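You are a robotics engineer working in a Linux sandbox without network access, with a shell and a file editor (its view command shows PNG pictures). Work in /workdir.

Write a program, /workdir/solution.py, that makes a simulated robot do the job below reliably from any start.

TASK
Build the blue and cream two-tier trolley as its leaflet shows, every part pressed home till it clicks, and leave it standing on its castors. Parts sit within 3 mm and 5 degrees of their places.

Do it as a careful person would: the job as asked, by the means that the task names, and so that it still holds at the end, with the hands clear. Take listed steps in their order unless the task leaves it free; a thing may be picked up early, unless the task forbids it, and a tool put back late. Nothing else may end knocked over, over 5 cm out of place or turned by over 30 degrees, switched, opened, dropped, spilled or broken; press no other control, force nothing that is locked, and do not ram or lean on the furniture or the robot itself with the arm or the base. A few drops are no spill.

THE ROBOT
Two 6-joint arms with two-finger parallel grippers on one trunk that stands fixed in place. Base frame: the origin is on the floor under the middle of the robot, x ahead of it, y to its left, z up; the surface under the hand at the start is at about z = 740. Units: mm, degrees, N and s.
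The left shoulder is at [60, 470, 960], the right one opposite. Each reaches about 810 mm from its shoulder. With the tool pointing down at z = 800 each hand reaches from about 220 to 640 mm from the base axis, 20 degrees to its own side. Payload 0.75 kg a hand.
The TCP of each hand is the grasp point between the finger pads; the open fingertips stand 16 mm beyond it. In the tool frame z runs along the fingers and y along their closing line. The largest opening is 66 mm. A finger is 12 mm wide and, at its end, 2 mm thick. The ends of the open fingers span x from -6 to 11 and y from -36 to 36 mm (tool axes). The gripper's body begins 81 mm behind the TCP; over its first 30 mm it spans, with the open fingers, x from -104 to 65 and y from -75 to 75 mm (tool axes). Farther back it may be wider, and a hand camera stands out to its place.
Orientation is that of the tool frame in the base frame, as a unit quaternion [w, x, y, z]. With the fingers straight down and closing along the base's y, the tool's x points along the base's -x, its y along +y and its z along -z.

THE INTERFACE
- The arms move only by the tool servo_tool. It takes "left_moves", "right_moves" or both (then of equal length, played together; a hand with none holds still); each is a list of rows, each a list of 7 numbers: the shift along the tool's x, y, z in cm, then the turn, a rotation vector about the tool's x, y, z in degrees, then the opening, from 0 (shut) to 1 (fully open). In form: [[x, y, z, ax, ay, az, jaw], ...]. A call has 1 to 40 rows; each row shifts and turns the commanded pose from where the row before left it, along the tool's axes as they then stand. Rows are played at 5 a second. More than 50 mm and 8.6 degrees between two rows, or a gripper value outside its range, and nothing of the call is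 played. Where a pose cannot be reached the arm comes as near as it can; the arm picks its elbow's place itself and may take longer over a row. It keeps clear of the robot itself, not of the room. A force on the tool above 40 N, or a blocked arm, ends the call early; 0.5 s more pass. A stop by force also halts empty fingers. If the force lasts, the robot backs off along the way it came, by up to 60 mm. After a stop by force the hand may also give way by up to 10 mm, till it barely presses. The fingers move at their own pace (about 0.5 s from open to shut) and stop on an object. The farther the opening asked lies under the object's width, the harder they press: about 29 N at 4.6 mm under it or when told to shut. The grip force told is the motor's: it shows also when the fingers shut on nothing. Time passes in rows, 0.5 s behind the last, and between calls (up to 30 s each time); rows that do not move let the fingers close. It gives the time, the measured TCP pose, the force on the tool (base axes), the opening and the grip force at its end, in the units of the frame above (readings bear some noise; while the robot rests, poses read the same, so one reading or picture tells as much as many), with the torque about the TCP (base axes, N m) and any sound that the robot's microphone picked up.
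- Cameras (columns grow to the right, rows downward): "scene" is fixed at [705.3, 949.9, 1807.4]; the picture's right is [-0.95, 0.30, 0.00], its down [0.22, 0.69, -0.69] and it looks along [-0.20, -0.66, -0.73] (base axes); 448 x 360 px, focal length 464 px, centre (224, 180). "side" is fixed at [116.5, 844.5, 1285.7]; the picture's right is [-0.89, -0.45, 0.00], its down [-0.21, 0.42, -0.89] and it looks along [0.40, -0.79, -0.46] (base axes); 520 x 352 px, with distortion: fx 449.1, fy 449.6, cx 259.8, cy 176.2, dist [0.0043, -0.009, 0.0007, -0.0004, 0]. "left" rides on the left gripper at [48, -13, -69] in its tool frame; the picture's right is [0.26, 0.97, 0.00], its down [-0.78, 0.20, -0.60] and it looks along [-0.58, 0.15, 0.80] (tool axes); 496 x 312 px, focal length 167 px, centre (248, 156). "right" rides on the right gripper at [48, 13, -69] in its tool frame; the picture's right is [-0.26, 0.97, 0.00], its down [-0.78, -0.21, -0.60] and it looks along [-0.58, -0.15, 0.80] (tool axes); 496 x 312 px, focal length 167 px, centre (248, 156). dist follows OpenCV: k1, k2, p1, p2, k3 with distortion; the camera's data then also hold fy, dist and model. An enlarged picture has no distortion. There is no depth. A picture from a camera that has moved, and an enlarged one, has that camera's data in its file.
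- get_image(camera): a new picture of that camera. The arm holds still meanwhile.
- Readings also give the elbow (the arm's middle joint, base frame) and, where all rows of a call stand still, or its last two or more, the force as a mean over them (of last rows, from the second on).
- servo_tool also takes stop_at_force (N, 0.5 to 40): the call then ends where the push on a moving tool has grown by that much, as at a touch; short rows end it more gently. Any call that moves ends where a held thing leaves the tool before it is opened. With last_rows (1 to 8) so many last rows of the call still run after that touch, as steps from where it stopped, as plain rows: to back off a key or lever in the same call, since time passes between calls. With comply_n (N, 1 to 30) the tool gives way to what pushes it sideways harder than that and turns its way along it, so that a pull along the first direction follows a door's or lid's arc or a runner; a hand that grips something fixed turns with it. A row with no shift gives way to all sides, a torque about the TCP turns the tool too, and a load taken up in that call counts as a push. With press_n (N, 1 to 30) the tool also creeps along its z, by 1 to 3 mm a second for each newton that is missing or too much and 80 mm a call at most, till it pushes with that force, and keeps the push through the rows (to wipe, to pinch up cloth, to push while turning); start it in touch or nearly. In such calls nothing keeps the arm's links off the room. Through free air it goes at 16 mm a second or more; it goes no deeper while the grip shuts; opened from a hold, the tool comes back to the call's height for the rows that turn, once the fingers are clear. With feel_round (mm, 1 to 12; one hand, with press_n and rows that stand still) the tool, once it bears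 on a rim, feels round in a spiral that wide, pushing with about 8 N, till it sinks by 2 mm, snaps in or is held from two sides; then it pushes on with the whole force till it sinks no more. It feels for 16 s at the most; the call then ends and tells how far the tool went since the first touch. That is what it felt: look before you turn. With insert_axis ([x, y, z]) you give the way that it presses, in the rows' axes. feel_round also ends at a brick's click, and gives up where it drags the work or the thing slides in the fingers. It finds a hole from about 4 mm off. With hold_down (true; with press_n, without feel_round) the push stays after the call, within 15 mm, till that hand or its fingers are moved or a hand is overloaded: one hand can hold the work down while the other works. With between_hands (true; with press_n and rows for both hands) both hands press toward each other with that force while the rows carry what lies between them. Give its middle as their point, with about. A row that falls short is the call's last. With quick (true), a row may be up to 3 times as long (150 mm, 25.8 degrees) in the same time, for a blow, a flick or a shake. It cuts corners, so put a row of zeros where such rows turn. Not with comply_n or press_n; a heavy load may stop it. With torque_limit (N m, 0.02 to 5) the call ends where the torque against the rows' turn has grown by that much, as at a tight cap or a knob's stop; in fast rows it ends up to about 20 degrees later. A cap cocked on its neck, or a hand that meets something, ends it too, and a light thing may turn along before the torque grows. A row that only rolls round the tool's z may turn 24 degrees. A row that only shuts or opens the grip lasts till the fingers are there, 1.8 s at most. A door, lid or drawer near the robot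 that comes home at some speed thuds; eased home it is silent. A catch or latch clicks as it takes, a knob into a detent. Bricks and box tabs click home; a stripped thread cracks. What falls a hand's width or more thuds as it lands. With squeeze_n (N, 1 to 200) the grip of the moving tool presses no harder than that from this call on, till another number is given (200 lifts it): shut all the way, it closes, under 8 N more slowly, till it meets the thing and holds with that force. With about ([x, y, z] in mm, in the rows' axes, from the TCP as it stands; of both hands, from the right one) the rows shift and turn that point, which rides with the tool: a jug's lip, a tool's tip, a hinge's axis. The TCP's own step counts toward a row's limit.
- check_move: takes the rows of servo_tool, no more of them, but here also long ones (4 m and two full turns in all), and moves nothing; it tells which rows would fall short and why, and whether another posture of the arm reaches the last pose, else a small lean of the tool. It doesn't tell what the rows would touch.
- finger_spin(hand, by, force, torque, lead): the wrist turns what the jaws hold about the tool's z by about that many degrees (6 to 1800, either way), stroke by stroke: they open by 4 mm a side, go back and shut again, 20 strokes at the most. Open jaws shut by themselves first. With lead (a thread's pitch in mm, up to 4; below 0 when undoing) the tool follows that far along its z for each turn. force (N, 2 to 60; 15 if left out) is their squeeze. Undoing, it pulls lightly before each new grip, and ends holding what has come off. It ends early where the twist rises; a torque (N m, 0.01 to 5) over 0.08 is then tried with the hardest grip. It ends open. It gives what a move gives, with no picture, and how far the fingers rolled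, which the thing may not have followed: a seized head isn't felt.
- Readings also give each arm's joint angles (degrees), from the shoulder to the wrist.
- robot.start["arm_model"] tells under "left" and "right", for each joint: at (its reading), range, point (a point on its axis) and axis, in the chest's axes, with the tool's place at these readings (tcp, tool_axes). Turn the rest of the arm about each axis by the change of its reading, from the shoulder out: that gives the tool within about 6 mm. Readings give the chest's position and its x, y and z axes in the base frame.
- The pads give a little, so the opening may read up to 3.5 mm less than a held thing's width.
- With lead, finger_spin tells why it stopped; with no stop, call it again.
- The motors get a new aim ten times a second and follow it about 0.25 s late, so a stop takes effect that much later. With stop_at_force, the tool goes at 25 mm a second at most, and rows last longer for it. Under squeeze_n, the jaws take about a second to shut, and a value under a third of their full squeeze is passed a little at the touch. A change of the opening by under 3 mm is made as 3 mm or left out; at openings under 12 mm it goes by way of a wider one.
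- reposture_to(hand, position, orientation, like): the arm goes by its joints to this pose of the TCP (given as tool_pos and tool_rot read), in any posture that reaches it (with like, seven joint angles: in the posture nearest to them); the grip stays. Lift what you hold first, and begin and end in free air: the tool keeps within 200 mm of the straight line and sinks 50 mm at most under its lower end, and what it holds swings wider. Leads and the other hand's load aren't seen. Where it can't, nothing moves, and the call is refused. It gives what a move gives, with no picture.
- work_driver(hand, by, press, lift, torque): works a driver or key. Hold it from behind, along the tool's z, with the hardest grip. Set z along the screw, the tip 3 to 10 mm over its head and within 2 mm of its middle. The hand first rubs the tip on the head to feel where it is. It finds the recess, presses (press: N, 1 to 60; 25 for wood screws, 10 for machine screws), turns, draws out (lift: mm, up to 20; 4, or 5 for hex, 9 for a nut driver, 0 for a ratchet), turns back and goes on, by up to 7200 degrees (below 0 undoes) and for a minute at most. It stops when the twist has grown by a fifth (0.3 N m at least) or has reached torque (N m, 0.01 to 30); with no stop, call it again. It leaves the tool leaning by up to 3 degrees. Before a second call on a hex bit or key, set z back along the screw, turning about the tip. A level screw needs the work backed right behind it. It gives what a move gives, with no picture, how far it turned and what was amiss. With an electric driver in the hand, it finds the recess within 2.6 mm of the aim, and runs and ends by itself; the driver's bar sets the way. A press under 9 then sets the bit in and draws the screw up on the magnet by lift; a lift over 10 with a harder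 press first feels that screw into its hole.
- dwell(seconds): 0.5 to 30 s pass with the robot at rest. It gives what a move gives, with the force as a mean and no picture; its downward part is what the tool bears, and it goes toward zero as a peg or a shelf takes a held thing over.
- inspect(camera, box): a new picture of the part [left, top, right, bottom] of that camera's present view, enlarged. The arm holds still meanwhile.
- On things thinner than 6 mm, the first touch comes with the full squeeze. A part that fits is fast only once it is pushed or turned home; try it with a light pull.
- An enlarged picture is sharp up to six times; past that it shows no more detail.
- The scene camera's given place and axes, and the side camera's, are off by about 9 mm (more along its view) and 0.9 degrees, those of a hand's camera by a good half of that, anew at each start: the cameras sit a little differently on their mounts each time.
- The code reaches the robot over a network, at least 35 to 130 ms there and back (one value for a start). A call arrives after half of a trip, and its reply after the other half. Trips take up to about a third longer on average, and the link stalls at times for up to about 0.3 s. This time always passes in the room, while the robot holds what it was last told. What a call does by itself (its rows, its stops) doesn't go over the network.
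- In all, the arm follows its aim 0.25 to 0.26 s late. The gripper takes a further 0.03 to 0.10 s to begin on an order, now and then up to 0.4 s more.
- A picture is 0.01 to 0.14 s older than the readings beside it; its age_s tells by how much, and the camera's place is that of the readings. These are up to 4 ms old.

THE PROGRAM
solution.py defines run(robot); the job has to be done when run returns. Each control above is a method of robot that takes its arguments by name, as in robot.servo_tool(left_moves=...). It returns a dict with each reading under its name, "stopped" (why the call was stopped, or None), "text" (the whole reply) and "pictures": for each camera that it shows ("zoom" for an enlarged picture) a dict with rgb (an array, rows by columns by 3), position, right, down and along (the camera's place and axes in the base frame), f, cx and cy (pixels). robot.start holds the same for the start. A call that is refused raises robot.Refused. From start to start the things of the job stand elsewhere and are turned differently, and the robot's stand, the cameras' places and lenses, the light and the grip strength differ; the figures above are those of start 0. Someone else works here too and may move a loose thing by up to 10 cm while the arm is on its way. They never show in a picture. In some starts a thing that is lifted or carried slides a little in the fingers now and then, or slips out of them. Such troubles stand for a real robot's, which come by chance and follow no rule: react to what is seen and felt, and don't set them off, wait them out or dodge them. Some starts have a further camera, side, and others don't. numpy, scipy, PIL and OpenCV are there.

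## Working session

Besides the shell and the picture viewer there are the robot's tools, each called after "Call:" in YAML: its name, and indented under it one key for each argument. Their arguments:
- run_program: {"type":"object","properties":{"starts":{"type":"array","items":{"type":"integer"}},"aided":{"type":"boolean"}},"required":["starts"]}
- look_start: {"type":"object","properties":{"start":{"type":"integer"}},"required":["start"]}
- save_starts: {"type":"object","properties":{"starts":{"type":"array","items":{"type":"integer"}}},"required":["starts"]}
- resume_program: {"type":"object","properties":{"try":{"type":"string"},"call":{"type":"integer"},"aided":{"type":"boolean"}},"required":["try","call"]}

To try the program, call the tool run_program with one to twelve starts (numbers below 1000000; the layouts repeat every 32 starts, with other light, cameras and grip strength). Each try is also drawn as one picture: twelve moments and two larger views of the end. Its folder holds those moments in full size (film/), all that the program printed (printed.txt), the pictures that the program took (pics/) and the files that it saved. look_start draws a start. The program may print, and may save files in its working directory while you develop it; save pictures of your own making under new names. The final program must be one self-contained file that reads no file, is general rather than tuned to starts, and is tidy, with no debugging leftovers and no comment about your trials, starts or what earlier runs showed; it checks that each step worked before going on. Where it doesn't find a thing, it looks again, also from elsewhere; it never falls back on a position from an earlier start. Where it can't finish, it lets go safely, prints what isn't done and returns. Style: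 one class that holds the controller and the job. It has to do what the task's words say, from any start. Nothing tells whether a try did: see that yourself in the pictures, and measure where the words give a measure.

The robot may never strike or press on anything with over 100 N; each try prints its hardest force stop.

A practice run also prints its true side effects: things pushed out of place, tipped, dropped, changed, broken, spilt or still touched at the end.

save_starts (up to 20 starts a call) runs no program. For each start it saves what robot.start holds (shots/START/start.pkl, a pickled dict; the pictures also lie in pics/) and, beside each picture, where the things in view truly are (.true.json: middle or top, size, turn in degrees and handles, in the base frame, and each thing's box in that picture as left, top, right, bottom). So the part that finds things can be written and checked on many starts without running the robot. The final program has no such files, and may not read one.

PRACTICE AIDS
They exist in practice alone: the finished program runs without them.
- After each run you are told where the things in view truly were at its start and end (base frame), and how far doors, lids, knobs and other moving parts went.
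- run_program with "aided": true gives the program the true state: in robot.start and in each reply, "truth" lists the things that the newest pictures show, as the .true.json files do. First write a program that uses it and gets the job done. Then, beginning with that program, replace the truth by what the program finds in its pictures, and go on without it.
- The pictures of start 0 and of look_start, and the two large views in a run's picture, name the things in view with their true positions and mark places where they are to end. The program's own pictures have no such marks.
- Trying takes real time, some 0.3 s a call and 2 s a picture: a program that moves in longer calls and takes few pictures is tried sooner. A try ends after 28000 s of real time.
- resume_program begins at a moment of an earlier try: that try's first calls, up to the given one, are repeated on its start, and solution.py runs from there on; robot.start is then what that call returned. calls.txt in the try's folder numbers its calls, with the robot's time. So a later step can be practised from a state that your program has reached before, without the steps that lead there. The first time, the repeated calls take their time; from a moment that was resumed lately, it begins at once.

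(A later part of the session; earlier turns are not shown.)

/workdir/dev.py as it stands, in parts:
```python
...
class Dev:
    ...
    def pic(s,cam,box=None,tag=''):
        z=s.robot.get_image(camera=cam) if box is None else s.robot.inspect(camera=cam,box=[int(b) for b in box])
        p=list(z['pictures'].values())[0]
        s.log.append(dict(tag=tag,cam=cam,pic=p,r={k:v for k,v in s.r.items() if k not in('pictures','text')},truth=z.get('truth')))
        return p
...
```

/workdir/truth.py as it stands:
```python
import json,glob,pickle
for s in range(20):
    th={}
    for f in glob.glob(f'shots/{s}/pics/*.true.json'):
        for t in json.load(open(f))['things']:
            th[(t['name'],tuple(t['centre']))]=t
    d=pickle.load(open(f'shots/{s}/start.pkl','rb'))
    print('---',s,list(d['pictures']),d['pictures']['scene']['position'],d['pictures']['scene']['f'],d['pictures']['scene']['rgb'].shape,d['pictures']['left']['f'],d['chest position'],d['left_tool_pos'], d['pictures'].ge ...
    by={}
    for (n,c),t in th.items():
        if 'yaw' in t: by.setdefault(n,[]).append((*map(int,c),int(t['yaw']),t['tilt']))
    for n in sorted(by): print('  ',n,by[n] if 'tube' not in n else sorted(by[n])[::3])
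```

View /workdir/tmp/a.png

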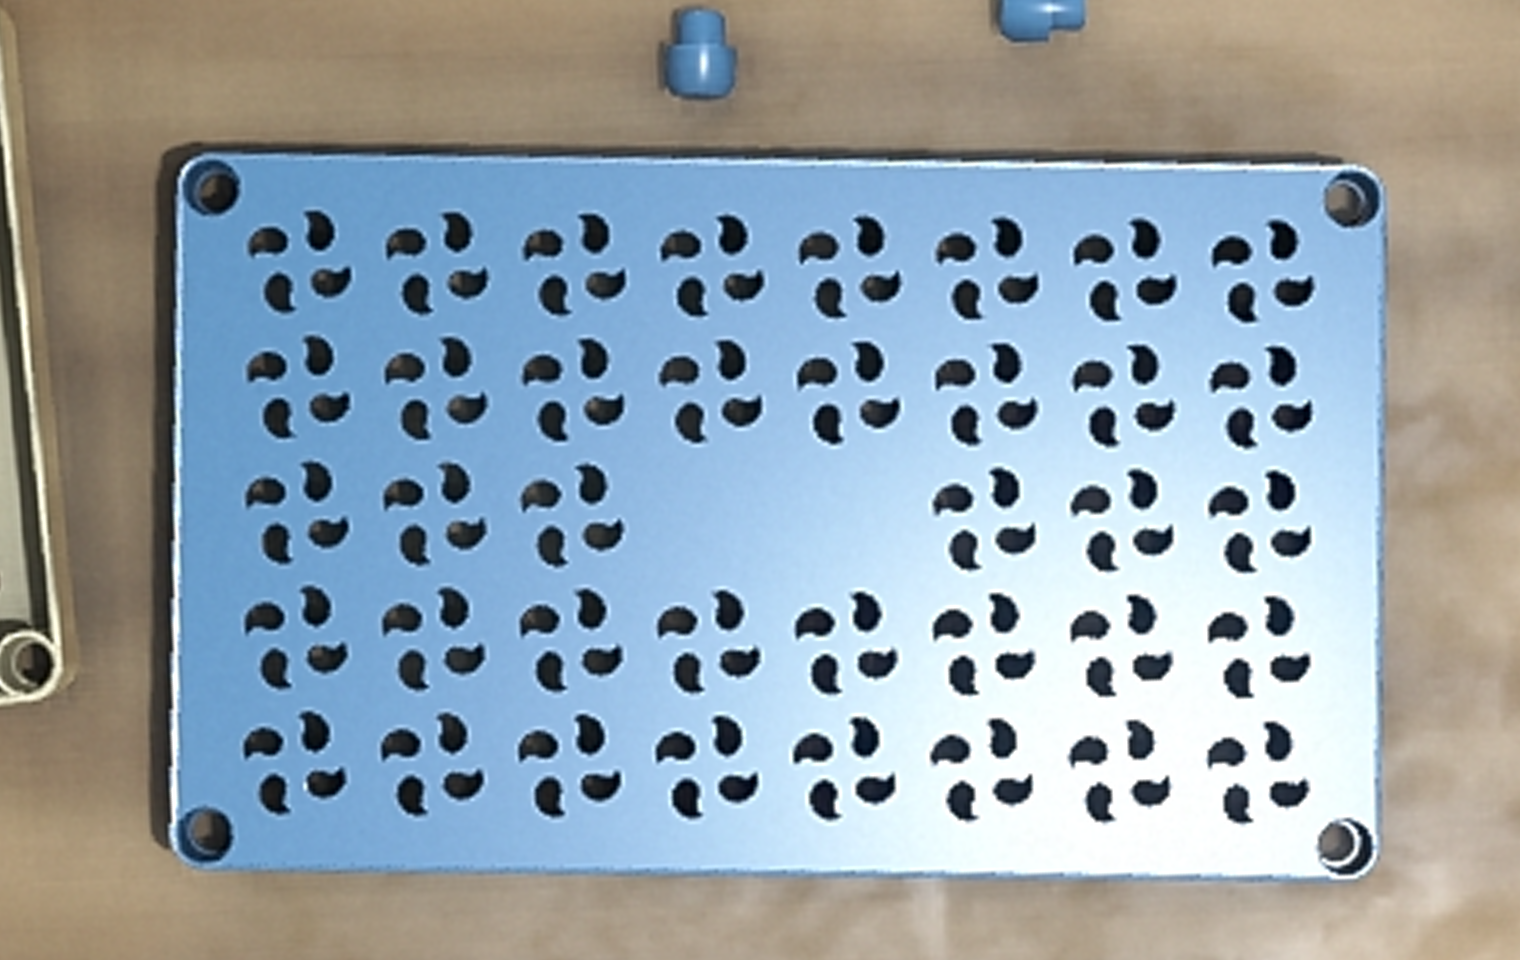

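```bash
cd /workdir; cat > vis0.py <<'E'
import numpy as np, cv2
from scipy.spatial import cKDTree
from scipy.spatial.transform import Rotation as Rot
np.set_printoptions(precision=2,suppress=True,linewidth=170)
def rot(v): return Rot.from_rotvec(np.asarray(v,float),degrees=True).as_matrix()
def rvec(R): return Rot.from_matrix(R).as_rotvec(degrees=True)
def frame(R=np.eye(3),p=(0,0,0)):
    T=np.eye(4);T[:3,:3]=R;T[:3,3]=p;return T
def inv(T): return frame(T[:3,:3].T,-T[:3,:3].T@T[:3,3])
def app(T,X): return np.asarray(X,float)@T[:3,:3].T+T[:3,3]
def camT(P):
    R=np.c_[P['right'],P['down'],P['along']]; u,s,vt=np.linalg.svd(R); return frame(u@vt,P['position'])
def proj(P,Xc): return np.stack([P['cx']+P['f']*Xc[...,0]/Xc[...,2],P['cy']+P['f']*Xc[...,1]/Xc[...,2]],-1)
# tray frame: x long, y short, z up when upright, origin middle of underside
PITCH=np.array([34.,31.])
ang=np.radians(32.5+90*np.arange(4)); PET=9.19*np.c_[np.cos(ang),np.sin(ang)]
def lattice(ni,nj):
    idx=np.array([(i,j,k) for i in ni for j in nj for k in range(4)])
    return idx,(idx[:,:2]-[3.5,2])*PITCH+PET[idx[:,2]]
IDX,LAT=lattice(range(-4,12),range(-4,9))
def real(i,j): return (i>=0)&(i<8)&(j>=0)&(j<5)&~((j==2)&((i==3)|(i==4)))
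def rectify(P,T,ch,s=1.5,ext=(215,155),z=0):
    u,v=np.meshgrid(np.arange(-ext[0],ext[0],1/s),np.arange(-ext[1],ext[1],1/s))
    Xc=app(T,np.stack([u,v,z+0*u],-1)); m=(proj(P,Xc)-.5).astype(np.float32)
    H,W=P['rgb'].shape[:2]
    ok=(Xc[...,2]>20)&(m[...,0]>0)&(m[...,0]<W-1)&(m[...,1]>0)&(m[...,1]<H-1)
    return cv2.remap(P['rgb'],m[...,0],m[...,1],cv2.INTER_LINEAR,borderMode=cv2.BORDER_REPLICATE).astype(np.float32),ok
def blobs(P,T,ch,s=1.5,ext=(215,155)):
    r,ok=rectify(P,T,ch,s,ext); b=cv2.GaussianBlur(r[...,ch],(0,0),.7)
    K=cv2.getStructuringElement(cv2.MORPH_ELLIPSE,(int(12*s)|1,)*2)
    bg=cv2.morphologyEx(b,cv2.MORPH_CLOSE,K); d=1-b/(bg+1)
    n,lab,st,c=cv2.connectedComponentsWithStats(((d>.25)|~ok).astype(np.uint8),connectivity=4)
    a=st[:,4]/s/s; k=(a>22)&(a<100)&(st[:,2]<17*s)&(st[:,3]<17*s)
    return c[k]/s-ext,r,ok
def pnp(P,X,uv,T):
    K=np.array([[P['f'],0,P['cx']],[0,P['f'],P['cy']],[0,0,1.]])
    rv,tv=cv2.solvePnPRefineLM(np.ascontiguousarray(X),np.ascontiguousarray(uv),K,None,cv2.Rodrigues(T[:3,:3])[0],T[:3,3].reshape(3,1).copy())
    return frame(cv2.Rodrigues(rv)[0],tv.ravel())
def back(P,T,uv):
    Ti=inv(T); d=np.c_[(uv-[P['cx'],P['cy']])/P['f'],np.ones(len(uv))]@Ti[:3,:3].T
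    return (Ti[:3,3]-d*(Ti[2,3]/d[:,2:]))[:,:2]
TREE=cKDTree(LAT)
def z3(a): return np.c_[a,np.zeros(len(a))]
def find(P,T,ch=2):
    c,r,ok=blobs(P,T,ch)
    if len(c)<10: return None
    uv=proj(P,app(T,z3(c))); t=cKDTree(c)
    dens=np.array([len(x) for x in t.query_ball_point(c,36)])
    best=None
    for seed in np.argsort(-dens)[:5]:
        near=np.array(t.query_ball_point(c[seed],42)); top=(1e9,)
        for k in range(4):
            j=np.flatnonzero(IDX[:,2]==k); j=j[np.argmin(np.linalg.norm(LAT[j]-c[seed],axis=1))]
            for a in range(-12,13,3):
              for sc in(.92,1,1.08):
                q=(c[near]-c[seed])@rot([0,0,a])[:2,:2].T*sc+LAT[j]; dd,jj=TREE.query(q)
                e=np.minimum(dd,4).mean()
                if e<top[0]: top=(e,near[dd<4],jj[dd<4])
        if len(top[1])<7: continue
        T1=pnp(P,z3(LAT[top[2]]),uv[top[1]],T)
        for rad,tol in((60,3),(90,3),(140,2.5),(400,2.5),(400,1.5)):
            dd,jj=TREE.query(back(P,T1,uv)); g=(dd<tol)&(np.linalg.norm(c-c[seed],axis=1)<rad)
            if g.sum()<7: break
            T1=pnp(P,z3(LAT[jj[g]]),uv[g],T1)
        else:
            if best is None or g.sum()>best[0].sum(): best=(g,jj,T1)
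    if best is None: return None
    g,jj,T1=best; I=IDX[jj[g]]
    sc=sorted([(real(I[:,0]-a,I[:,1]-b).sum()-.01*(abs(a)+abs(b)),a,b) for a in range(-3,4) for b in range(-3,4)],reverse=True)
    _,a,b=sc[0]; k=real(I[:,0]-a,I[:,1]-b); X=z3(LAT[jj[g]][k]-PITCH*[a,b]); u=uv[g][k]
    T1=pnp(P,X,u,T1@frame(p=(*(PITCH*[a,b]),0)))
    return T1,k.sum(),sc[0][0]-sc[1][0],np.sqrt(((back(P,T1,u)-X[:,:2])**2).sum(1).mean()),X,u
E
cat > tmp/cal.py <<'E'
import sys,pickle; sys.path.insert(0,'.')
from vis0 import *
out=[]
for run in sys.argv[1:]:
    D=pickle.load(open(run+'/log.pkl','rb')); L=D['log']
    t=[t for t in D['start']['truth'] if t['name']=='blue trolley tray'][0]
    W=frame(np.array([[0,1,0],[1,0,0],[0,0,-1.]]),[t['centre'][0],t['centre'][1],774])
    for e in L:
        if e['tag'] not in('cal','calz','fix'): continue
        P=e['pic']; C=camT(P); f=find(P,inv(C)@W)
        if f is None: print('none'); continue
        Ct=W@inv(f[0]); h=e['cam']
        if e['tag']=='fix': print(h,f[1:4],Ct[:3,3]-C[:3,3],rvec(Ct[:3,:3]@C[:3,:3].T)); continue
        q=e['r'][h+'_tool_rot']; Tl=frame(Rot.from_quat([*q[1:],q[0]]).as_matrix(),e['r'][h+'_tool_pos'])
        Tt=Ct@inv(C)@Tl; E=inv(Tl)@Tt
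        out.append(dict(run=run,h=h,tag=e['tag'],C=C,Ct=Ct,Tl=Tl,q=e['r'][h+'_joint angles'],F=e['r'][h+'_ft_force'],n=f[1],margin=f[2],X=app(W,f[4]),u=(f[5]-[P['cx'],P['cy']])/P['f'],model=D['start']['arm_model'][h]))
        if run==sys.argv[1] and e['tag']=='cal': print(h[0],e['tag'],f[1],'%.0f %.2f'%f[2:4],'dp',Tt[:3,3]-Tl[:3,3],'dR',rvec(Tt[:3,:3]@Tl[:3,:3].T),'tool',rvec(E[:3,:3]),np.round(e['r'][h+'_joint angles']).astype(int))
pickle.dump(out,open('tmp/cal.pkl','wb'))
E
time python3 tmp/cal.py runs/004_start0 runs/004_start8 runs/004_start14
```

```text
scene (np.int64(152), np.float64(24.010000000000005), np.float64(0.09507263913686917)) [-2.68 21.42 21.31] [-0.02 -0.1   0.65]
side (np.int64(125), np.float64(16.010000000000005), np.float64(0.16922225953178502)) [-6.72 19.04 10.47] [ 0.17 -0.12 -0.3 ]
l cal 130 20 0.20 dp [-5.7  -9.54  3.07] dR [-0.54 -3.85 -3.56] tool [ 0.5  -3.88  3.53] [46 47  0 41  0 93 46]
l cal 114 18 0.20 dp [-4.58 -9.13  3.78] dR [-0.58 -3.91 -4.02] tool [ 0.72 -3.79  4.11] [45 28  0 73  2 80 48]
l cal 133 15 0.20 dp [-7.26 -7.91  6.05] dR [-0.17 -4.47 -4.43] tool [-2.8  -2.43  5.08] [ 49  22   0  89  -3  52 -18]
l cal 140 21 0.20 dp [ -8.06 -13.56   6.  ] dR [-0.99 -3.45 -4.19] tool [ 3.18 -2.61  3.68] [ 61  34   0  55 -13  88  85]
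l cal 125 9 0.21 dp [-2.2  -3.55  3.58] dR [-0.07 -4.43 -3.71] tool [-3.8   1.61  4.04] [ 42  25   0  71   4  82 -72]
l cal 118 10 0.32 dp [-5.07 -5.39  0.46] dR [-0.17 -4.16 -2.71] tool [-2.43 -2.95  3.17] [ 35  46   0  37  14 103   6]
l cal 136 17 0.26 dp [-2.96 -2.19  0.38] dR [ 0.25 -4.79 -2.78] tool [-3.76  1.37  3.83] [ 33  39   0  55  18  87 -66]
l cal 145 20 0.28 dp [-3.37 -4.2   2.17] dR [-0.49 -4.76 -2.66] tool [-4.22  0.08  3.48] [ 38  51   0  32  15  99 -50]
l cal 132 24 0.19 dp [-4.59 -9.34  3.97] dR [-0.66 -4.03 -3.79] tool [ 1.59 -3.53  4.01] [46 24  0 72  2 82 60]
l cal 120 19 0.20 dp [-10.15 -14.21   6.7 ] dR [-0.5  -3.26 -5.4 ] tool [ 2.52 -2.67  5.15] [ 53  15   0 103 -18  47  67]
l cal 120 18 0.27 dp [-4.46 -6.29  0.27] dR [-0.17 -4.54 -2.87] tool [-0.3  -3.73  3.86] [35 41  0 57 21 86 39]
l cal 118 11 0.25 dp [-2.64 -3.44  4.09] dR [ 0.37 -4.62 -3.86] tool [-3.76  1.15  4.58] [ 38  27   0  79   7  68 -68]
l cal 135 24 0.18 dp [ -6.74 -10.58   6.06] dR [-0.26 -4.23 -4.65] tool [ 1.67 -3.06  5.24] [46 20  0 94  0 51 54]
l cal 100 4 0.21 dp [-7.04 -6.92  5.48] dR [ 0.11 -4.74 -4.2 ] tool [-1.22 -3.13  5.37] [ 43  15   0 100   8  46   5]
l cal 143 20 0.16 dp [-5.64 -8.21  5.75] dR [-0.43 -3.62 -4.35] tool [-4.36 -0.22  3.62] [ 56  37   0  55 -14  88 -47]
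r cal 124 18 0.20 dp [-2.65  5.98  0.34] dR [4.18 0.95 2.44] tool [-4.18  0.92 -2.44] [47 40  0 44  0 97 46]
r cal 114 11 0.21 dp [1.07 4.36 4.78] dR [ 3.88 -0.6   0.5 ] tool [-3.58 -1.48 -0.82] [41 36  0 70 15 66 20]
r cal 83 4 0.23 dp [-0.09  2.67  4.3 ] dR [ 3.15 -0.78  0.32] tool [-1.75 -2.73 -0.28] [ 40  27   0  85  12  54 -11]
r cal 146 23 0.19 dp [-0.93  5.31  2.64] dR [4.24 0.36 2.08] tool [-3.68  2.37 -1.81] [47 38  0 50  4 84 72]
r cal 66 2 0.23 dp [-5.34  6.08  0.72] dR [3.32 1.28 1.91] tool [-3.85 -0.28 -1.21] [54 22  0 77 -6 72 30]
r cal 65 4 0.25 dp [ 1.02 -1.5   4.4 ] dR [ 2.19 -1.7  -0.64] tool [ 1.83 -2.16  0.27] [ 38  12   0 107  20  39 -64]
r cal 74 4 0.23 dp [-0.75  3.45  3.58] dR [ 4.35 -1.09  0.74] tool [-1.01 -3.91 -2.1 ] [ 30  40   0  60  18  89 -36]
r cal 125 15 0.24 dp [-0.27  5.03  3.23] dR [4.3  0.09 1.57] tool [-4.25 -0.14 -1.68] [44 46  0 46 10 82 35]
r cal 84 4 0.17 dp [0.73 2.77 5.43] dR [ 3.94 -1.31  0.26] tool [-0.5  -3.85 -1.49] [ 33  38   0  64  24  78 -40]
r cal 94 5 0.18 dp [-6.45  3.19 -2.83] dR [3.32 1.28 2.35] tool [-0.27 -3.6  -2.27] [ 50  38   0  53  -9  93 -51]
r cal 114 19 0.18 dp [-4.26  5.08 -2.19] dR [3.4  1.83 1.74] tool [-3.41  2.23 -1.16] [ 54  32   0  74 -14  72  67]
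r cal 82 4 0.18 dp [0.96 0.17 4.9 ] dR [ 3.39 -1.99 -0.06] tool [ 2.75 -2.61 -1.04] [ 29  28   0  76  24  70 -86]
r cal 115 6 0.20 dp [-0.25 10.09 18.88] dR [ 5.98 -1.03  3.26] tool [ 4.03 -5.21 -2.01] [ 56  56   0  16 -13 108 -65]
r cal 76 4 0.14 dp [-2.91  4.7  -3.19] dR [3.58 2.03 1.91] tool [-2.95  3.09 -1.53] [ 52  40   0  65 -17  79  80]
r cal 144 23 0.21 dp [-4.16  3.99 -7.57] dR [2.43 2.74 2.95] tool [-2.43 -2.26 -3.33] [ 53  65   0  14 -16 110 -27]
r cal 120 9 0.21 dp [-0.35  4.12  4.69] dR [ 3.77 -0.41  0.66] tool [-1.84 -3.18 -1.15] [ 43  44   0  59  16  72 -19]
r cal 125 14 0.21 dp [-1.85  6.    6.67] dR [ 4.48 -0.15  2.26] tool [-0.07 -4.43 -2.36] [ 46  58   0  24   1  98 -41]
scene (np.int64(152), np.float64(24.010000000000005), np.float64(0.0912255845106065)) [ 8.07  8.23 17.58] [ 0.23  0.16 -0.8 ]
side (np.int64(152), np.float64(24.010000000000005), np.float64(0.09018889717705984)) [ 4.08 -2.75  1.77] [ 0.03 -0.01  0.18]
scene (np.int64(152), np.float64(24.010000000000005), np.float64(0.09308670764134828)) [-10.22  -0.71 -12.54] [-0.18 -0.06  0.58]
side (np.int64(152), np.float64(24.010000000000005), np.float64(0.13114914020919688)) [ 1.55  1.61 -1.24] [-0.1  -0.04 -0.7 ]
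none
none
real	0m10.792s
user	0m10.760s
sys	0m0.404s
```

```bash
cd /workdir; cat > tmp/fit.py <<'E'
import sys,pickle; sys.path.insert(0,'.')
from vis0 import *
from scipy.optimize import least_squares
D=pickle.load(open('tmp/cal.pkl','rb'))
J=[0,1,3,4,5,6]
def fk(m,q):
    T=np.eye(4); ax=[];pt=[]
    for j in J:
        a=np.array(m['axis'][j]);a/=np.linalg.norm(a);p=np.array(m['point'][j])+[0,0,960]
        ax.append(T[:3,:3]@a);pt.append(app(T,p))
        R=rot(a*(q[j]-m['at'][j])); T=T@frame(R,p-R@p)
    R=np.array(m['tool_axes']).T; u,s,vt=np.linalg.svd(R)
    return T@frame(u@vt,np.array(m['tcp'])+[0,0,960]),np.array(ax),np.array(pt)
def grav(T,ax,pt):
    ms=[(.8,pt[1]*.35+pt[2]*.65,1),(.32,(pt[2]+pt[3])/2,2),(.41,(pt[3]+pt[4])/2,3),(.11,(pt[4]+pt[5])/2,4),(.65,pt[5]*.7+T[:3,3]*.3,5)]
    return np.array([sum(m*9.81e-3*np.cross(c-pt[j],[0,0,-1])@ax[j] for m,c,k in ms if k>=j) for j in range(6)])
if __name__=='__main__':
  for run in sorted({d['run'] for d in D}):
    for h in('left','right'):
        S=[d for d in D if d['run']==run and d['h']==h and d['tag']=='cal' and d['n']>50 and d['margin']>1.5]
        K=[fk(d['model'],d['q']) for d in S]; G=np.array([grav(*k) for k in K])
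        print(run,h,len(S),'fk err',np.abs([k[0][:3,3]-d['Tl'][:3,3] for k,d in zip(K,S)]).max(0))
        Cm=inv(S[0]['Tl'])@S[0]['C']; print('  mount',Cm[:3,3],np.round(Cm[:3,:3].T,4).tolist()) if run.endswith('0') else 0
        def res(x,mode):
            r=[]
            for d,k,g in zip(S,K,G):
                dq=x[:6]+np.r_[0,x[12:17]*g[1:]]
                T=np.eye(4)
                for j in range(6):
                    R=rot(k[1][j]*dq[j]); T=T@frame(R,k[2][j]-R@k[2][j])
                Tt=frame(rot(x[17:20]),x[20:23])@T@d['Tl']; 
                C=Tt@inv(d['Tl'])@d['C']@frame(rot(x[6:9]),x[9:12])
                r+=[*(C[:3,3]-d['Ct'][:3,3]),*(4*rvec(C[:3,:3]@d['Ct'][:3,:3].T))]
            w=np.r_[[.1]*6,[1]*3,[.15]*3,[.3 if mode>0 else 100]*5,[.5 if mode>1 else 100]*3,[.1 if mode>1 else 100]*3]
            return np.r_[r,x*w]
        for mode in(0,1,2):
            o=least_squares(res,np.zeros(23),args=(mode,)); r=o.fun[:6*len(S)].reshape(-1,6)
            print('  ',mode,'rms',r[:,:3].std(0),r[:,3:].std(0)/4,'off',o.x[:6],'cam',o.x[6:12],'k',o.x[12:17] if mode else '',o.x[17:] if mode>1 else '')
E
python3 tmp/fit.py
```

```text
runs/004_start0 left 15 fk err [0.68 0.51 0.71]
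  mount [ 47.66 -13.63 -69.83] [[0.2567, 0.9665, -0.0015], [-0.7755, 0.205, -0.5971], [-0.5768, 0.1545, 0.8021]]
   0 rms [0.83 2.15 1.14] [0.15 0.11 0.12] off [ 1.72 -1.45  1.62 -2.54 -3.41 -1.98] cam [ 0.09  0.16  0.05 -1.11 -3.29 -2.38] k  
   1 rms [0.7  1.95 0.59] [0.29 0.12 0.09] off [ 1.7  -2.34  2.37 -2.46 -3.24 -1.99] cam [ 0.04  0.13  0.07 -1.2  -3.96 -1.33] k [ 0.11 -0.21  1.28 -0.18 -0.  ] 
   2 rms [0.19 0.18 0.38] [0.07 0.07 0.04] off [ 1.58  0.28 -0.01 -2.48 -2.98 -2.74] cam [ 0.21  0.06  0.08 -0.85 -0.18 -3.99] k [-0.01 -0.09  0.32 -0.23 -0.  ] [-0.13 -0.15  0.75 -2.83 -3.2  -0.25]
runs/004_start0 right 17 fk err [0.52 0.5  0.6 ]
  mount [ 48.67  13.39 -70.34] [[-0.2563, 0.9666, 0.0017], [-0.7765, -0.2048, -0.5959], [-0.5756, -0.1541, 0.803]]
   0 rms [1.59 1.27 4.21] [0.77 0.54 0.23] off [-0.7  -1.61  2.25  3.22 -3.22 -3.18] cam [ 0.34 -0.32  0.14  1.58 -1.9   0.85] k  
   1 rms [1.24 1.02 4.2 ] [0.72 0.55 0.23] off [-0.71 -0.87 -4.29  3.25 -3.18 -3.12] cam [ 0.3  -0.23  0.13  1.82 -1.6   0.93] k [-0.1   1.89  0.89 -1.76 -0.02] 
   2 rms [0.69 0.71 4.07] [0.68 0.5  0.16] off [ 0.45  1.54 -5.96  2.66 -3.13 -2.89] cam [ 0.43 -0.19 -0.26  1.51  1.7  -0.87] k [-0.21  1.87 -0.03 -2.09 -0.01] [ 0.56  0.48 -1.28 -4.72  7.69  5.98]
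runs/004_start14 left 12 fk err [0.57 0.59 0.94]
   0 rms [0.38 0.5  0.43] [0.07 0.05 0.05] off [ 0.5  -0.47  0.83 -0.59 -1.33 -1.35] cam [-0.15 -0.59 -0.41  1.52 -5.55  7.5 ] k  
   1 rms [0.33 0.42 0.35] [0.1  0.04 0.05] off [ 0.5  -0.6   2.41 -0.59 -1.32 -1.36] cam [-0.15 -0.6  -0.42  1.46 -5.64  7.62] k [ 0.01 -0.44  0.27 -0.21 -0.  ] 
   2 rms [0.19 0.26 0.19] [0.03 0.03 0.03] off [ 0.02  0.    0.57 -0.39 -1.2  -1.63] cam [-0.08 -0.6  -0.46  1.51 -4.53  6.65] k [-0.   -0.04  0.11 -0.31  0.  ] [-0.02 -0.3  -0.24  0.71 -0.19 -1.37]
runs/004_start14 right 13 fk err [0.42 0.41 0.48]
   0 rms [1.98 1.15 3.64] [0.58 0.8  0.3 ] off [ 1.78  1.14 -1.36 -5.74  1.36 -0.64] cam [-0.29 -0.33  0.2  -5.01 -1.07 -0.96] k  
   1 rms [1.76 1.11 3.34] [0.53 0.7  0.29] off [ 1.8  -0.58  4.82 -5.71  1.51 -0.61] cam [-0.39 -0.45  0.08 -5.59 -1.24 -0.52] k [ 0.24 -1.77 -0.45 -0.76 -0.  ] 
   2 rms [1.68 1.13 3.22] [0.54 0.64 0.24] off [ 3.52 -2.57  5.09 -5.85  1.4  -0.76] cam [-0.6  -0.38  0.02 -5.66 -2.03 -1.01] k [ 0.26 -1.71 -1.08 -0.86 -0.  ] [ -1.14   1.26  -1.97  -5.35 -13.18  -6.54]
runs/004_start8 left 19 fk err [0.42 0.51 0.72]
   0 rms [0.62 1.21 1.09] [0.17 0.13 0.06] off [ 1.35 -0.98  1.2  -2.21 -2.28  0.25] cam [-0.38 -0.05  0.07  0.19  1.77  1.43] k  
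   1 rms [0.61 1.18 0.86] [0.19 0.13 0.05] off [ 1.35 -1.6   0.74 -2.19 -2.12  0.25] cam [-0.39 -0.05  0.06  0.2   1.18  2.25] k [ 0.08  0.12  0.83  0.35 -0.  ] 
   2 rms [0.51 0.46 0.85] [0.1  0.12 0.05] off [ 0.85  0.15 -0.93 -2.11 -2.34 -0.35] cam [-0.29 -0.04 -0.02  0.43  3.07  1.09] k [-0.    0.4   0.45  0.07 -0.  ] [-0.09 -0.33  0.04 -0.55 -2.48  1.92]
runs/004_start8 right 11 fk err [0.45 0.25 0.56]
   0 rms [0.36 0.68 0.54] [0.05 0.09 0.08] off [ 1.19 -0.37  0.32 -2.35 -1.29  0.8 ] cam [ 0.63  0.23  0.16  1.22 -1.7  -4.61] k  
   1 rms [0.3  0.6  0.46] [0.09 0.05 0.06] off [ 1.19 -0.75  0.99 -2.32 -1.2   0.8 ] cam [ 0.55  0.26  0.21  1.35 -1.87 -4.1 ] k [ 0.04 -0.18  0.62 -0.05 -0.01] 
   2 rms [0.14 0.34 0.17] [0.03 0.04 0.03] off [ 1.46 -0.6   0.38 -2.54 -1.06  0.37] cam [ 0.64  0.28  0.21  0.9  -0.69 -4.89] k [ 0.02 -0.11  0.18  0.06 -0.  ] [ 0.03  0.26 -0.75 -2.94  4.17 -1.14]
```

```bash
cd /workdir
cat > tmp/v3.py <<'E'
import pickle,numpy as np,cv2,sys
L=pickle.load(open('runs/004_start8/log.pkl','rb'))['log']
ims=[e['pic']['rgb'] for e in L if e['tag']=='fingz']
print([e['r'][e['cam']+'_grip_width'] for e in L if e['tag']=='fingz'])
M=np.vstack([np.hstack(ims[i:i+4]) for i in range(0,8,4)])
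cv2.imwrite('tmp/a.png',(255*(M[...,::-1]/255)**.6).astype(np.uint8))
for s in range(3):
  m=pickle.load(open(f'shots/{s}/start.pkl','rb'))['arm_model']
  for h in m:
    p=np.array(m[h]['point']); t=np.array(m[h]['tcp']); A=np.array(m[h]['tool_axes'])
    print(p[1],np.linalg.norm(p[3]-p[1]),np.linalg.norm(p[5]-p[3]),A@(t-p[5]), np.degrees(np.arccos((p[3]-p[1])[2]/np.linalg.norm(p[3]-p[1])))-m[h]['at'][1])
E
python3 tmp/v3.py
```

```text
[0.0, 20.0, 40.0, 66.0, 0.0, 20.0, 40.0, 66.0]
[ 60. 470.   0.] 305.8921541981749 299.9633977671276 [ 5.2480000e-02 -4.6200000e-03  1.9975835e+02] 11.224529558810755
[  60. -470.    0.] 305.8268954817414 299.99276657946274 [6.8320000e-02 1.4490000e-02 1.9975385e+02] 11.229872380534982
[ 60. 470.   0.] 305.8038260061506 300.0024833230552 [ 1.3269000e-01 -8.8450000e-02  1.9976113e+02] 11.228440700465756
[  60. -470.    0.] 305.8657548664119 299.9813494202598 [ 1.1433000e-01 -1.5070000e-02  1.9975198e+02] 11.229281519594338
[ 60. 470.   0.] 305.8316693869358 299.9920165604412 [7.410000e-02 5.199000e-02 1.997398e+02] 11.228277435311906
[  60. -470.    0.] 305.85385398912337 299.9985833299884 [ 8.0970000e-02 -1.0880000e-02  1.9975987e+02] 11.22874642786056
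```

View /workdir/tmp/a.png

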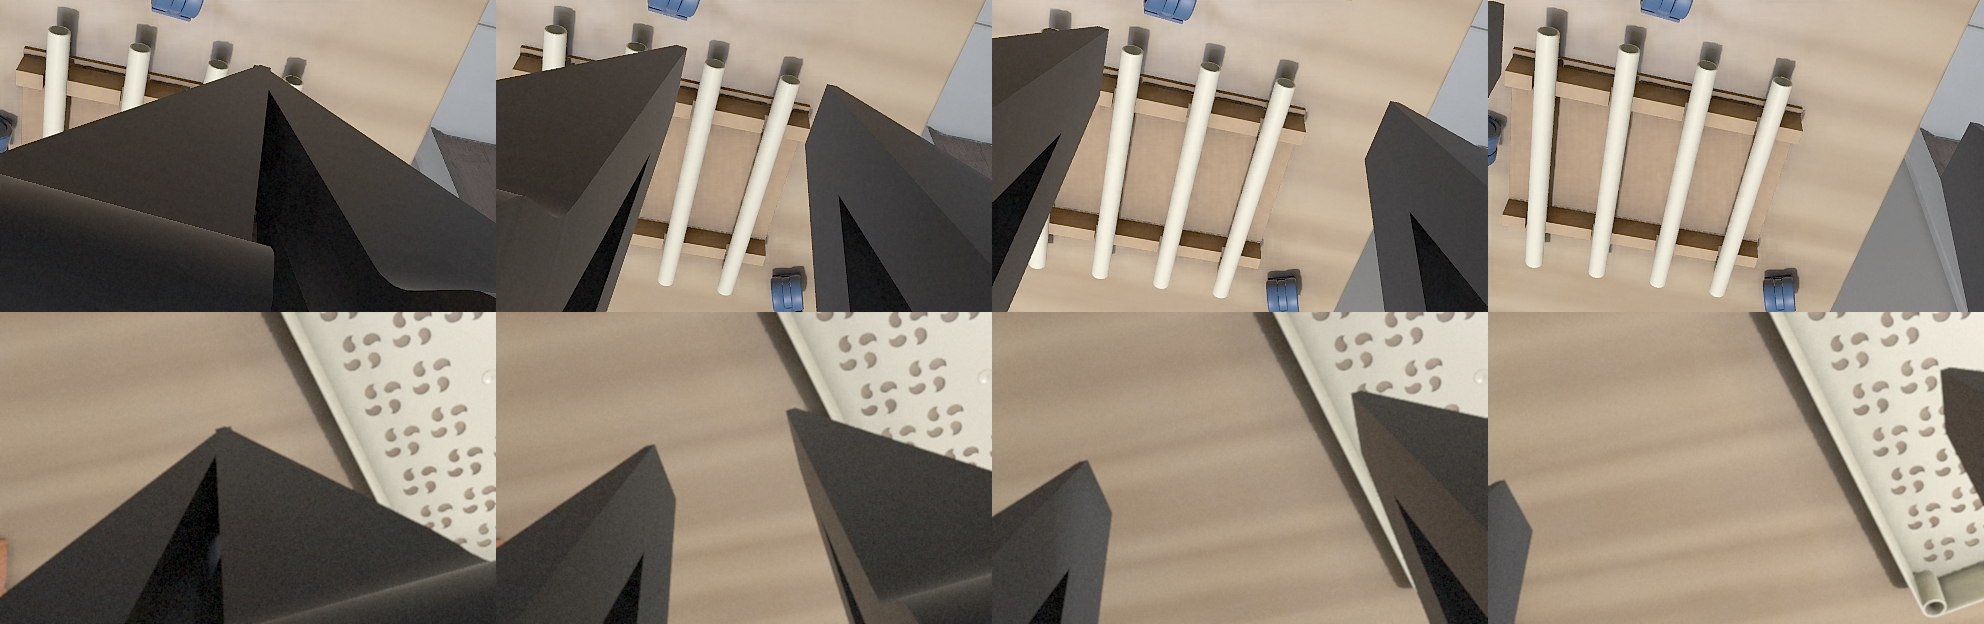

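```bash
cd /workdir; cat > core.py <<'E'
import numpy as np, cv2
from types import SimpleNamespace as Record
from scipy.optimize import least_squares
from scipy.spatial import cKDTree
from scipy.spatial.transform import Rotation
np.set_printoptions(precision=2,suppress=True,linewidth=170)
HANDS=('left','right'); SIDE={'left':1,'right':-1}
X,Y,Z=np.eye(3)
def rot(v): return Rotation.from_rotvec(np.asarray(v,float),degrees=True).as_matrix()
def rvec(R): return Rotation.from_matrix(R).as_rotvec(degrees=True)
def unit(v): v=np.asarray(v,float); return v/np.linalg.norm(v,axis=-1,keepdims=True)
def frame(R=np.eye(3),p=(0,0,0)):
    R=np.asarray(R,float); p=np.asarray(p,float)
    T=np.zeros(np.broadcast_shapes(R.shape[:-2],p.shape[:-1])+(4,4)); T[...,:3,:3]=R;T[...,:3,3]=p;T[...,3,3]=1;return T
def shift(p): return frame(p=p)
def turn(v): return frame(rot(v))
def twist(x): return frame(rot(x[:3]),x[3:6])
def inv(T):
    R=np.swapaxes(T[...,:3,:3],-1,-2); return frame(R,-(R@T[...,:3,3:])[...,0])
def app(T,P): return np.asarray(P,float)@np.swapaxes(T[...,:3,:3],-1,-2)+(T[...,None,:3,3] if T.ndim>2 else T[:3,3])
def ortho(R): u,_,vt=np.linalg.svd(R); return u@vt
def axis_turn(k,a):
    a=np.radians(a); R=np.zeros(np.shape(a)+(3,3)); i,j=(k+1)%3,(k+2)%3
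    R[...,k,k]=1;R[...,i,i]=R[...,j,j]=np.cos(a);R[...,j,i]=np.sin(a);R[...,i,j]=-np.sin(a);return R
UPPER=np.array([59.55,0,300.]); FORE=300.; HAND=199.75
LIM=np.array([[-175,175],[-104,70],[2,178],[-175,175],[-105,126],[-175,175.]])
def chain(q):
    "elbow, wrist and tool frame from the shoulder"
    q=np.asarray(q,float); R1=axis_turn(2,q[...,0]); e=R1@axis_turn(1,q[...,1])@UPPER
    R3=R1@axis_turn(1,q[...,1]+q[...,2]); w=e+FORE*R3[...,2]
    R=R3@axis_turn(2,q[...,3])@axis_turn(1,q[...,4])@axis_turn(2,q[...,5])
    return e,w,frame(R,w+HAND*R[...,2])
def solve(T,flip=False):
    R=T[...,:3,:3]; w=T[...,:3,3]-HAND*R[...,2]; a=np.linalg.norm(UPPER); b=np.degrees(np.arctan2(UPPER[0],UPPER[2]))
    r=np.hypot(w[...,0],w[...,1]); d=np.hypot(r,w[...,2]); q1=np.degrees(np.arctan2(w[...,1],w[...,0]))
    with np.errstate(invalid='ignore'):
        bend=np.degrees(np.arccos((d*d-a*a-FORE**2)/(2*a*FORE))); up=np.degrees(np.arccos((d*d+a*a-FORE**2)/(2*a*d)))
    q2=np.degrees(np.arctan2(r,w[...,2]))-up-b; q3=bend+b
    M=np.swapaxes(axis_turn(2,q1)@axis_turn(1,q2+q3),-1,-2)@R; s=-1 if flip else 1
    q5=np.degrees(np.arctan2(s*np.hypot(M[...,0,2],M[...,1,2]),M[...,2,2]))
    return np.stack([q1,q2,q3,np.degrees(np.arctan2(s*M[...,1,2],s*M[...,0,2])),q5,np.degrees(np.arctan2(s*M[...,2,1],-s*M[...,2,0]))],-1)
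def gravity(q):
    e,w,T=chain(q); R1=axis_turn(2,q[...,0]); y1=R1[...,1]; z=T[...,:3,2]; f=(w-e)/FORE
    y5=(R1@axis_turn(1,q[...,1]+q[...,2])@axis_turn(2,q[...,3]))[...,1]
    m5=.76*70*z; m4=m5+.76*(w-e)+.73*.6*(w-e); m2=m4+1.49*e+.8*.65*e
    t=lambda m,a: 9.81e-3*(np.cross(m,-Z)*a).sum(-1)
    return np.stack([0*q[...,0],t(m2,y1),t(m4,y1),t(m5,f),t(m5,y5),0*q[...,0]],-1)
def mount(side):
    return frame(ortho(np.array([[.2565*side,.9665,0],[-.776,.205*side,-.5965],[-.576,.1543*side,.8025]]).T),[48,-13.3*side,-69.5])
def tool(yaw=0,tilt=0,lean=0): return rot([0,0,yaw])@rot([0,-tilt,0])@np.diag([-1.,1,-1])@rot([lean,0,0])
PITCH=np.array([34.,31.]); _a=np.radians(32.5+90*np.arange(4)); PETAL=9.19*np.c_[np.cos(_a),np.sin(_a)]
CELL=np.array([(i,j,k) for i in range(-8,16) for j in range(-8,13) for k in range(4)])
LATTICE=(CELL[:,:2]-[3.5,2])*PITCH+PETAL[CELL[:,2]]; TREE=cKDTree(LATTICE)
def punched(i,j): return (i>=0)&(i<8)&(j>=0)&(j<5)&~((j==2)&((i==3)|(i==4)))
def flat(a,z=0.): return np.c_[a,np.full(len(a),z)]
def pix(V,Pc): return V.c+V.f*Pc[...,:2]/Pc[...,2:]
def project(V,P): return pix(V,app(inv(V.T),P))
def onto(V,T,uv):
    "pixels onto the plane z=0 of T (camera axes)"
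    Ti=inv(T); d=flat((uv-V.c)/V.f,1)@Ti[:3,:3].T
    return (Ti[:3,3]-d*(Ti[2,3]/d[:,2:]))[:,:2]
def pnp(V,P,uv,T):
    K=np.array([[V.f,0,V.c[0]],[0,V.f,V.c[1]],[0,0,1.]])
    r,t=cv2.solvePnPRefineLM(flat(P),np.ascontiguousarray(uv),K,None,cv2.Rodrigues(T[:3,:3])[0],T[:3,3].reshape(3,1).copy())
    return frame(cv2.Rodrigues(r)[0],t.ravel())
def rectify(V,T,ext,s):
    u,v=np.meshgrid(np.arange(-ext[0],ext[0],1/s,dtype=np.float32),np.arange(-ext[1],ext[1],1/s,dtype=np.float32))
    T=T.astype(np.float32); x,y,z=(T[i,0]*u+T[i,1]*v+T[i,3] for i in range(3)); zz=np.maximum(z,1)
    mu,mv=(np.float32(V.c[0]-.5)+np.float32(V.f)*x/zz),(np.float32(V.c[1]-.5)+np.float32(V.f)*y/zz); H,W=V.rgb.shape[:2]
    ok=(z>20)&(mu>0)&(mu<W-1)&(mv>0)&(mv<H-1)
    return cv2.remap(V.rgb,np.clip(mu,-1,W),np.clip(mv,-1,H),cv2.INTER_LINEAR,borderMode=cv2.BORDER_REPLICATE).astype(np.float32),ok
def pattern(V,T,ch=2,ext=(230,230),s=1.5):
    """T: rough plane of the pattern in the camera's axes (z away from the underside)."""
    r,ok=rectify(V,T,ext,s); b=cv2.GaussianBlur(r[...,ch],(0,0),.7)
    dark=1-b/(cv2.morphologyEx(b,cv2.MORPH_CLOSE,np.ones((int(11*s)|1,)*2))+1)
    _,_,st,c=cv2.connectedComponentsWithStats(((dark>.22)|~ok).astype(np.uint8),connectivity=4)
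    c=c[(st[:,4]>22*s*s)&(st[:,4]<100*s*s)&(st[:,2:4].max(1)<17*s)]/s-ext
    if len(c)<12: return None
    uv=pix(V,app(T,flat(c))); t=cKDTree(c); best=None
    dens=np.array([len(x) for x in t.query_ball_point(c,36)])*(np.abs(t.query(c,3)[0][:,1:]-13).max(1)<2.5)
    for seed in np.argsort(-dens)[:8]:
        if best is not None and (best[0][seed] or best[0].sum()>.7*len(c)): continue
        near=np.array(t.query_ball_point(c[seed],42)); z=(c[near]-c[seed])@[1,1j]; top=(1e9,)
        for nb in t.query(c[seed],3)[1][1:]:
            for k in (0,1):
                j=np.flatnonzero((CELL==[3,2,k]).all(1))[0]
                for dk in (1,-1):
                    m=((PETAL[(k+dk)%4]-PETAL[k])@[1,1j])/((c[nb]-c[seed])@[1,1j]); w=z*m/abs(m)+LATTICE[j]@[1,1j]
                    p=np.c_[w.real,w.imag]; dd,jj=TREE.query(p); g=dd<5
                    if g.sum()<8: continue
                    A=np.linalg.lstsq(flat(c[near][g],1),LATTICE[jj[g]],rcond=None)[0]; dd,jj=TREE.query(flat(c[near],1)@A)
                    e=np.minimum(dd,3).mean()+8*np.abs(np.linalg.svd(A[:2])[1]-1).sum()
                    if e<top[0] and (dd<3).sum()>=8: top=(e,near[dd<3],jj[dd<3],m/abs(m),j)
        if len(top)==1: continue
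        T1=T@shift([*c[seed],0])@turn([0,0,-np.degrees(np.angle(top[3]))])@shift([*-LATTICE[top[4]],0])
        T1=pnp(V,LATTICE[top[2]],uv[top[1]],T1)
        for rad,tol in((60,3),(90,3),(140,2.5),(400,2.5),(400,1.3)):
            dd,jj=TREE.query(onto(V,T1,uv)); g=(dd<tol)&(np.linalg.norm(c-c[seed],axis=1)<rad)
            if g.sum()<8: break
            T1=pnp(V,LATTICE[jj[g]],uv[g],T1)
        else:
            if best is None or g.sum()>best[0].sum(): best=(g,jj,T1)
    if best is None: return None
    g,jj,T1=best; I=CELL[jj[g]]; guess=app(inv(T1),T[:3,3])[:2]
    sc=sorted([(punched(I[:,0]-a,I[:,1]-b).sum()-np.linalg.norm(PITCH*[a,b]-guess)/25,a,b) for a in range(-5,6) for b in range(-4,5)],reverse=True)
    _,a,b=sc[0]; k=punched(I[:,0]-a,I[:,1]-b); P=LATTICE[jj[g]][k]-PITCH*[a,b]; uv=uv[g][k]
    T1=pnp(V,P,uv,T1@shift([*(PITCH*[a,b]),0])); rms=np.sqrt(((onto(V,T1,uv)-P)**2).sum(1).mean())
    if T1[:3,0]@T[:3,0]<0: T1=T1@turn([0,0,180]); P=-P
    return Record(T=T1,n=int(k.sum()),margin=sc[0][0]-sc[1][0],rms=rms,P=P,uv=uv)
UPSIDE=np.array([[0,1,0],[1,0,0],[0,0,-1.]])
class Core:
    def __init__(s,robot):
        s.robot=robot; s.r=robot.start; s.log=[]; s.moves=[]
        s.sign={'left':np.array([-1,1,1,-1,1,-1.]),'right':np.ones(6)}
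        s.sh={h:np.array(robot.start['arm_model'][h]['point'][1])+[0,0,960] for h in HANDS} if 'arm_model' in robot.start else {h:np.array([60,470*SIDE[h],960.]) for h in HANDS}
        s.cal={h:np.zeros(23) for h in HANDS}; s.jaw={h:1 for h in HANDS}; s.cmd={h:None for h in HANDS}
    def joints(s,h,r=None):
        r=r or s.r; q=np.delete(r[h+'_joint angles'],2)*s.sign[h]
        p=chain(q+np.r_[np.zeros((1,6)),.01*np.eye(6)])[2][:,:3,3]; J=(p[1:]-p[0]).T/.01
        return q+np.linalg.pinv(J,1e-2)@(r[h+'_tool_pos']-s.sh[h]-p[0])
    def dq(s,x,q): return x[:6]+np.r_[0,x[18:22],0]*gravity(q)
    def fk(s,h,q,x=None):
        x=s.cal[h] if x is None else x
        return shift(s.sh[h])@twist(x[6:12])@chain(q+s.dq(x,q))[2]
    def ik(s,h,T,flip=False):
        x=s.cal[h]; q=solve(inv(shift(s.sh[h])@twist(x[6:12]))@T,flip); return q-s.dq(x,q-x[:6])
    def eye(s,h,x=None): return mount(SIDE[h])@twist((s.cal[h] if x is None else x)[12:18])
    def pose(s,h): return s.fk(h,s.joints(h))
    def ok(s,q,m=3): return ((q>LIM[:,0]+m)&(q<LIM[:,1]-m)).all(-1)&(q[...,2]>28)
    def best(s,h,T):
        q0=s.joints(h); c=[q for q in (s.ik(h,T),s.ik(h,T,True)) if s.ok(q)]
        return min(c,key=lambda q:np.abs(q-q0).sum()) if c else None
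    def jump(s,h,q):
        T=chain(q)[2]; w=Rotation.from_matrix(T[:3,:3]).as_quat(); t0=s.r['t']; q0=s.joints(h)
        s.r=s.robot.reposture_to(hand=h,position=(T[:3,3]+s.sh[h]).tolist(),orientation=[w[3],*w[:3]],like=np.insert(q*s.sign[h],2,0).tolist())
        s.cmd[h]=q; q1=s.joints(h); dt=s.r['t']-t0
        if s.r['stopped']: print('STOP',s.r['stopped'])
        s.r=s.robot.dwell(seconds=.5); s.moves.append(dict(h=h,q0=q0,cmd=q,q1=q1,q2=s.joints(h),dt=dt,F=s.r[h+'_ft_force']))
    def grip(s,h,j,**kw):
        s.jaw[h]=j; s.r=s.robot.servo_tool(**{h+'_moves':[[0,0,0,0,0,0,j]]*2},**kw)
    def view(s,cam,box=None,tag=''):
        z=s.robot.get_image(camera=cam) if box is None else s.robot.inspect(camera=cam,box=[int(b) for b in box])
        P=next(iter(z['pictures'].values())); V=Record(rgb=P['rgb'],f=P['f'],c=np.array([P['cx'],P['cy']]),cam=cam,tag=tag,truth=z.get('truth'))
        if cam in HANDS: V.q=s.joints(cam); V.T=s.fk(cam,V.q)@s.eye(cam); V.w=s.r[cam+'_grip_width']
        else: V.T=frame(ortho(np.c_[P['right'],P['down'],P['along']]),P['position'])
        V.qs={h:s.joints(h) for h in HANDS}; V.ws={h:s.r[h+'_grip_width'] for h in HANDS}; s.log.append(V); return V
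    def zoom(s,cam,P,size,tag=''):
        if cam in HANDS: T,f,W,H=s.pose(cam)@s.eye(cam),166.9,496,312
        else:
            B=s.robot.start['pictures'].get(cam) or s.robot.get_image(camera=cam)['pictures'][cam]; T=frame(np.c_[B['right'],B['down'],B['along']],B['position']); f=B['f']; H,W=B['rgb'].shape[:2]
        d=app(inv(T),P); hh=np.clip(size/2*f/d[2],H/12,H/2); hw=hh*W/H
        u=np.clip(W/2+f*d[0]/d[2],hw,W-hw); v=np.clip(H/2+f*d[1]/d[2],hh,H-hh)
        return s.view(cam,[u-hw,v-hh,u+hw,v+hh],tag)
    def aim(s,h,P,R,dist,ray=(-.25,0,.97)):
        return frame(R,np.asarray(P,float)-dist*R@unit(ray)-R@s.eye(h)[:3,3])
    def save(s):
        import pickle; pickle.dump(dict(log=s.log,moves=s.moves,cal=s.cal,start=s.robot.start),open('log.pkl','wb'))
E
cat > solution.py <<'E'
import sys; sys.path.insert(0,'/workdir')
from core import *
def run(robot):
    s=Core(robot)
    T=[t for t in robot.start['truth'] if t['name']=='blue trolley tray'][0]; c=np.array(T['centre'])
    rng=np.random.default_rng(1)
    park={h:np.array([-20*SIDE[h],-10,100,0,80,-20*SIDE[h]]) for h in HANDS}
    for h in HANDS: s.jump(h,park[h])
    for h in HANDS:
        sg=SIDE[h]; n=0
        while n<26:
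            R=tool(rng.uniform(-150,30)*sg,rng.uniform(-25,25) if n<14 else rng.uniform(30,100),rng.uniform(-25,25))
            if n>=14: R=tool(rng.uniform(-75,-25)*sg,rng.uniform(35,95),rng.uniform(-25,25))@rot([0,0,rng.uniform(-40,40)])
            T=s.aim(h,c+[rng.uniform(-50,20),sg*rng.uniform(0,100),17],R,rng.uniform(200,320),(-.2,0,.98) if n<14 else (0.1,0,1))
            if n>=14: T=frame(R,c+[rng.uniform(-150,-50),sg*rng.uniform(50,200),rng.uniform(130,200)])
            q=s.best(h,T)
            if q is None or T[2,3]<870 or T[0,3]>c[0]-20 or (n>=14 and (T@s.eye(h))[2,2]>-.45): continue
            path=chain(np.linspace(s.joints(h),q,10))[2][:,:3,3]+s.sh[h]
            if path[:,2].min()<860 or path[:,0].max()>c[0]: continue
            try: s.jump(h,q)
            except robot.Refused as e: print('refused',e); continue
            s.view(h,tag='cal'); n+=1
            if n==1:
                for j in (0,0.2,0.45,0.7,1):
                    s.grip(h,j); s.view(h,[124,80,372,236],tag='fing')
        q=s.joints(h); q[1]-=20; s.jump(h,q); s.jump(h,park[h])
    s.save()
E
```

```text
(no output)
```

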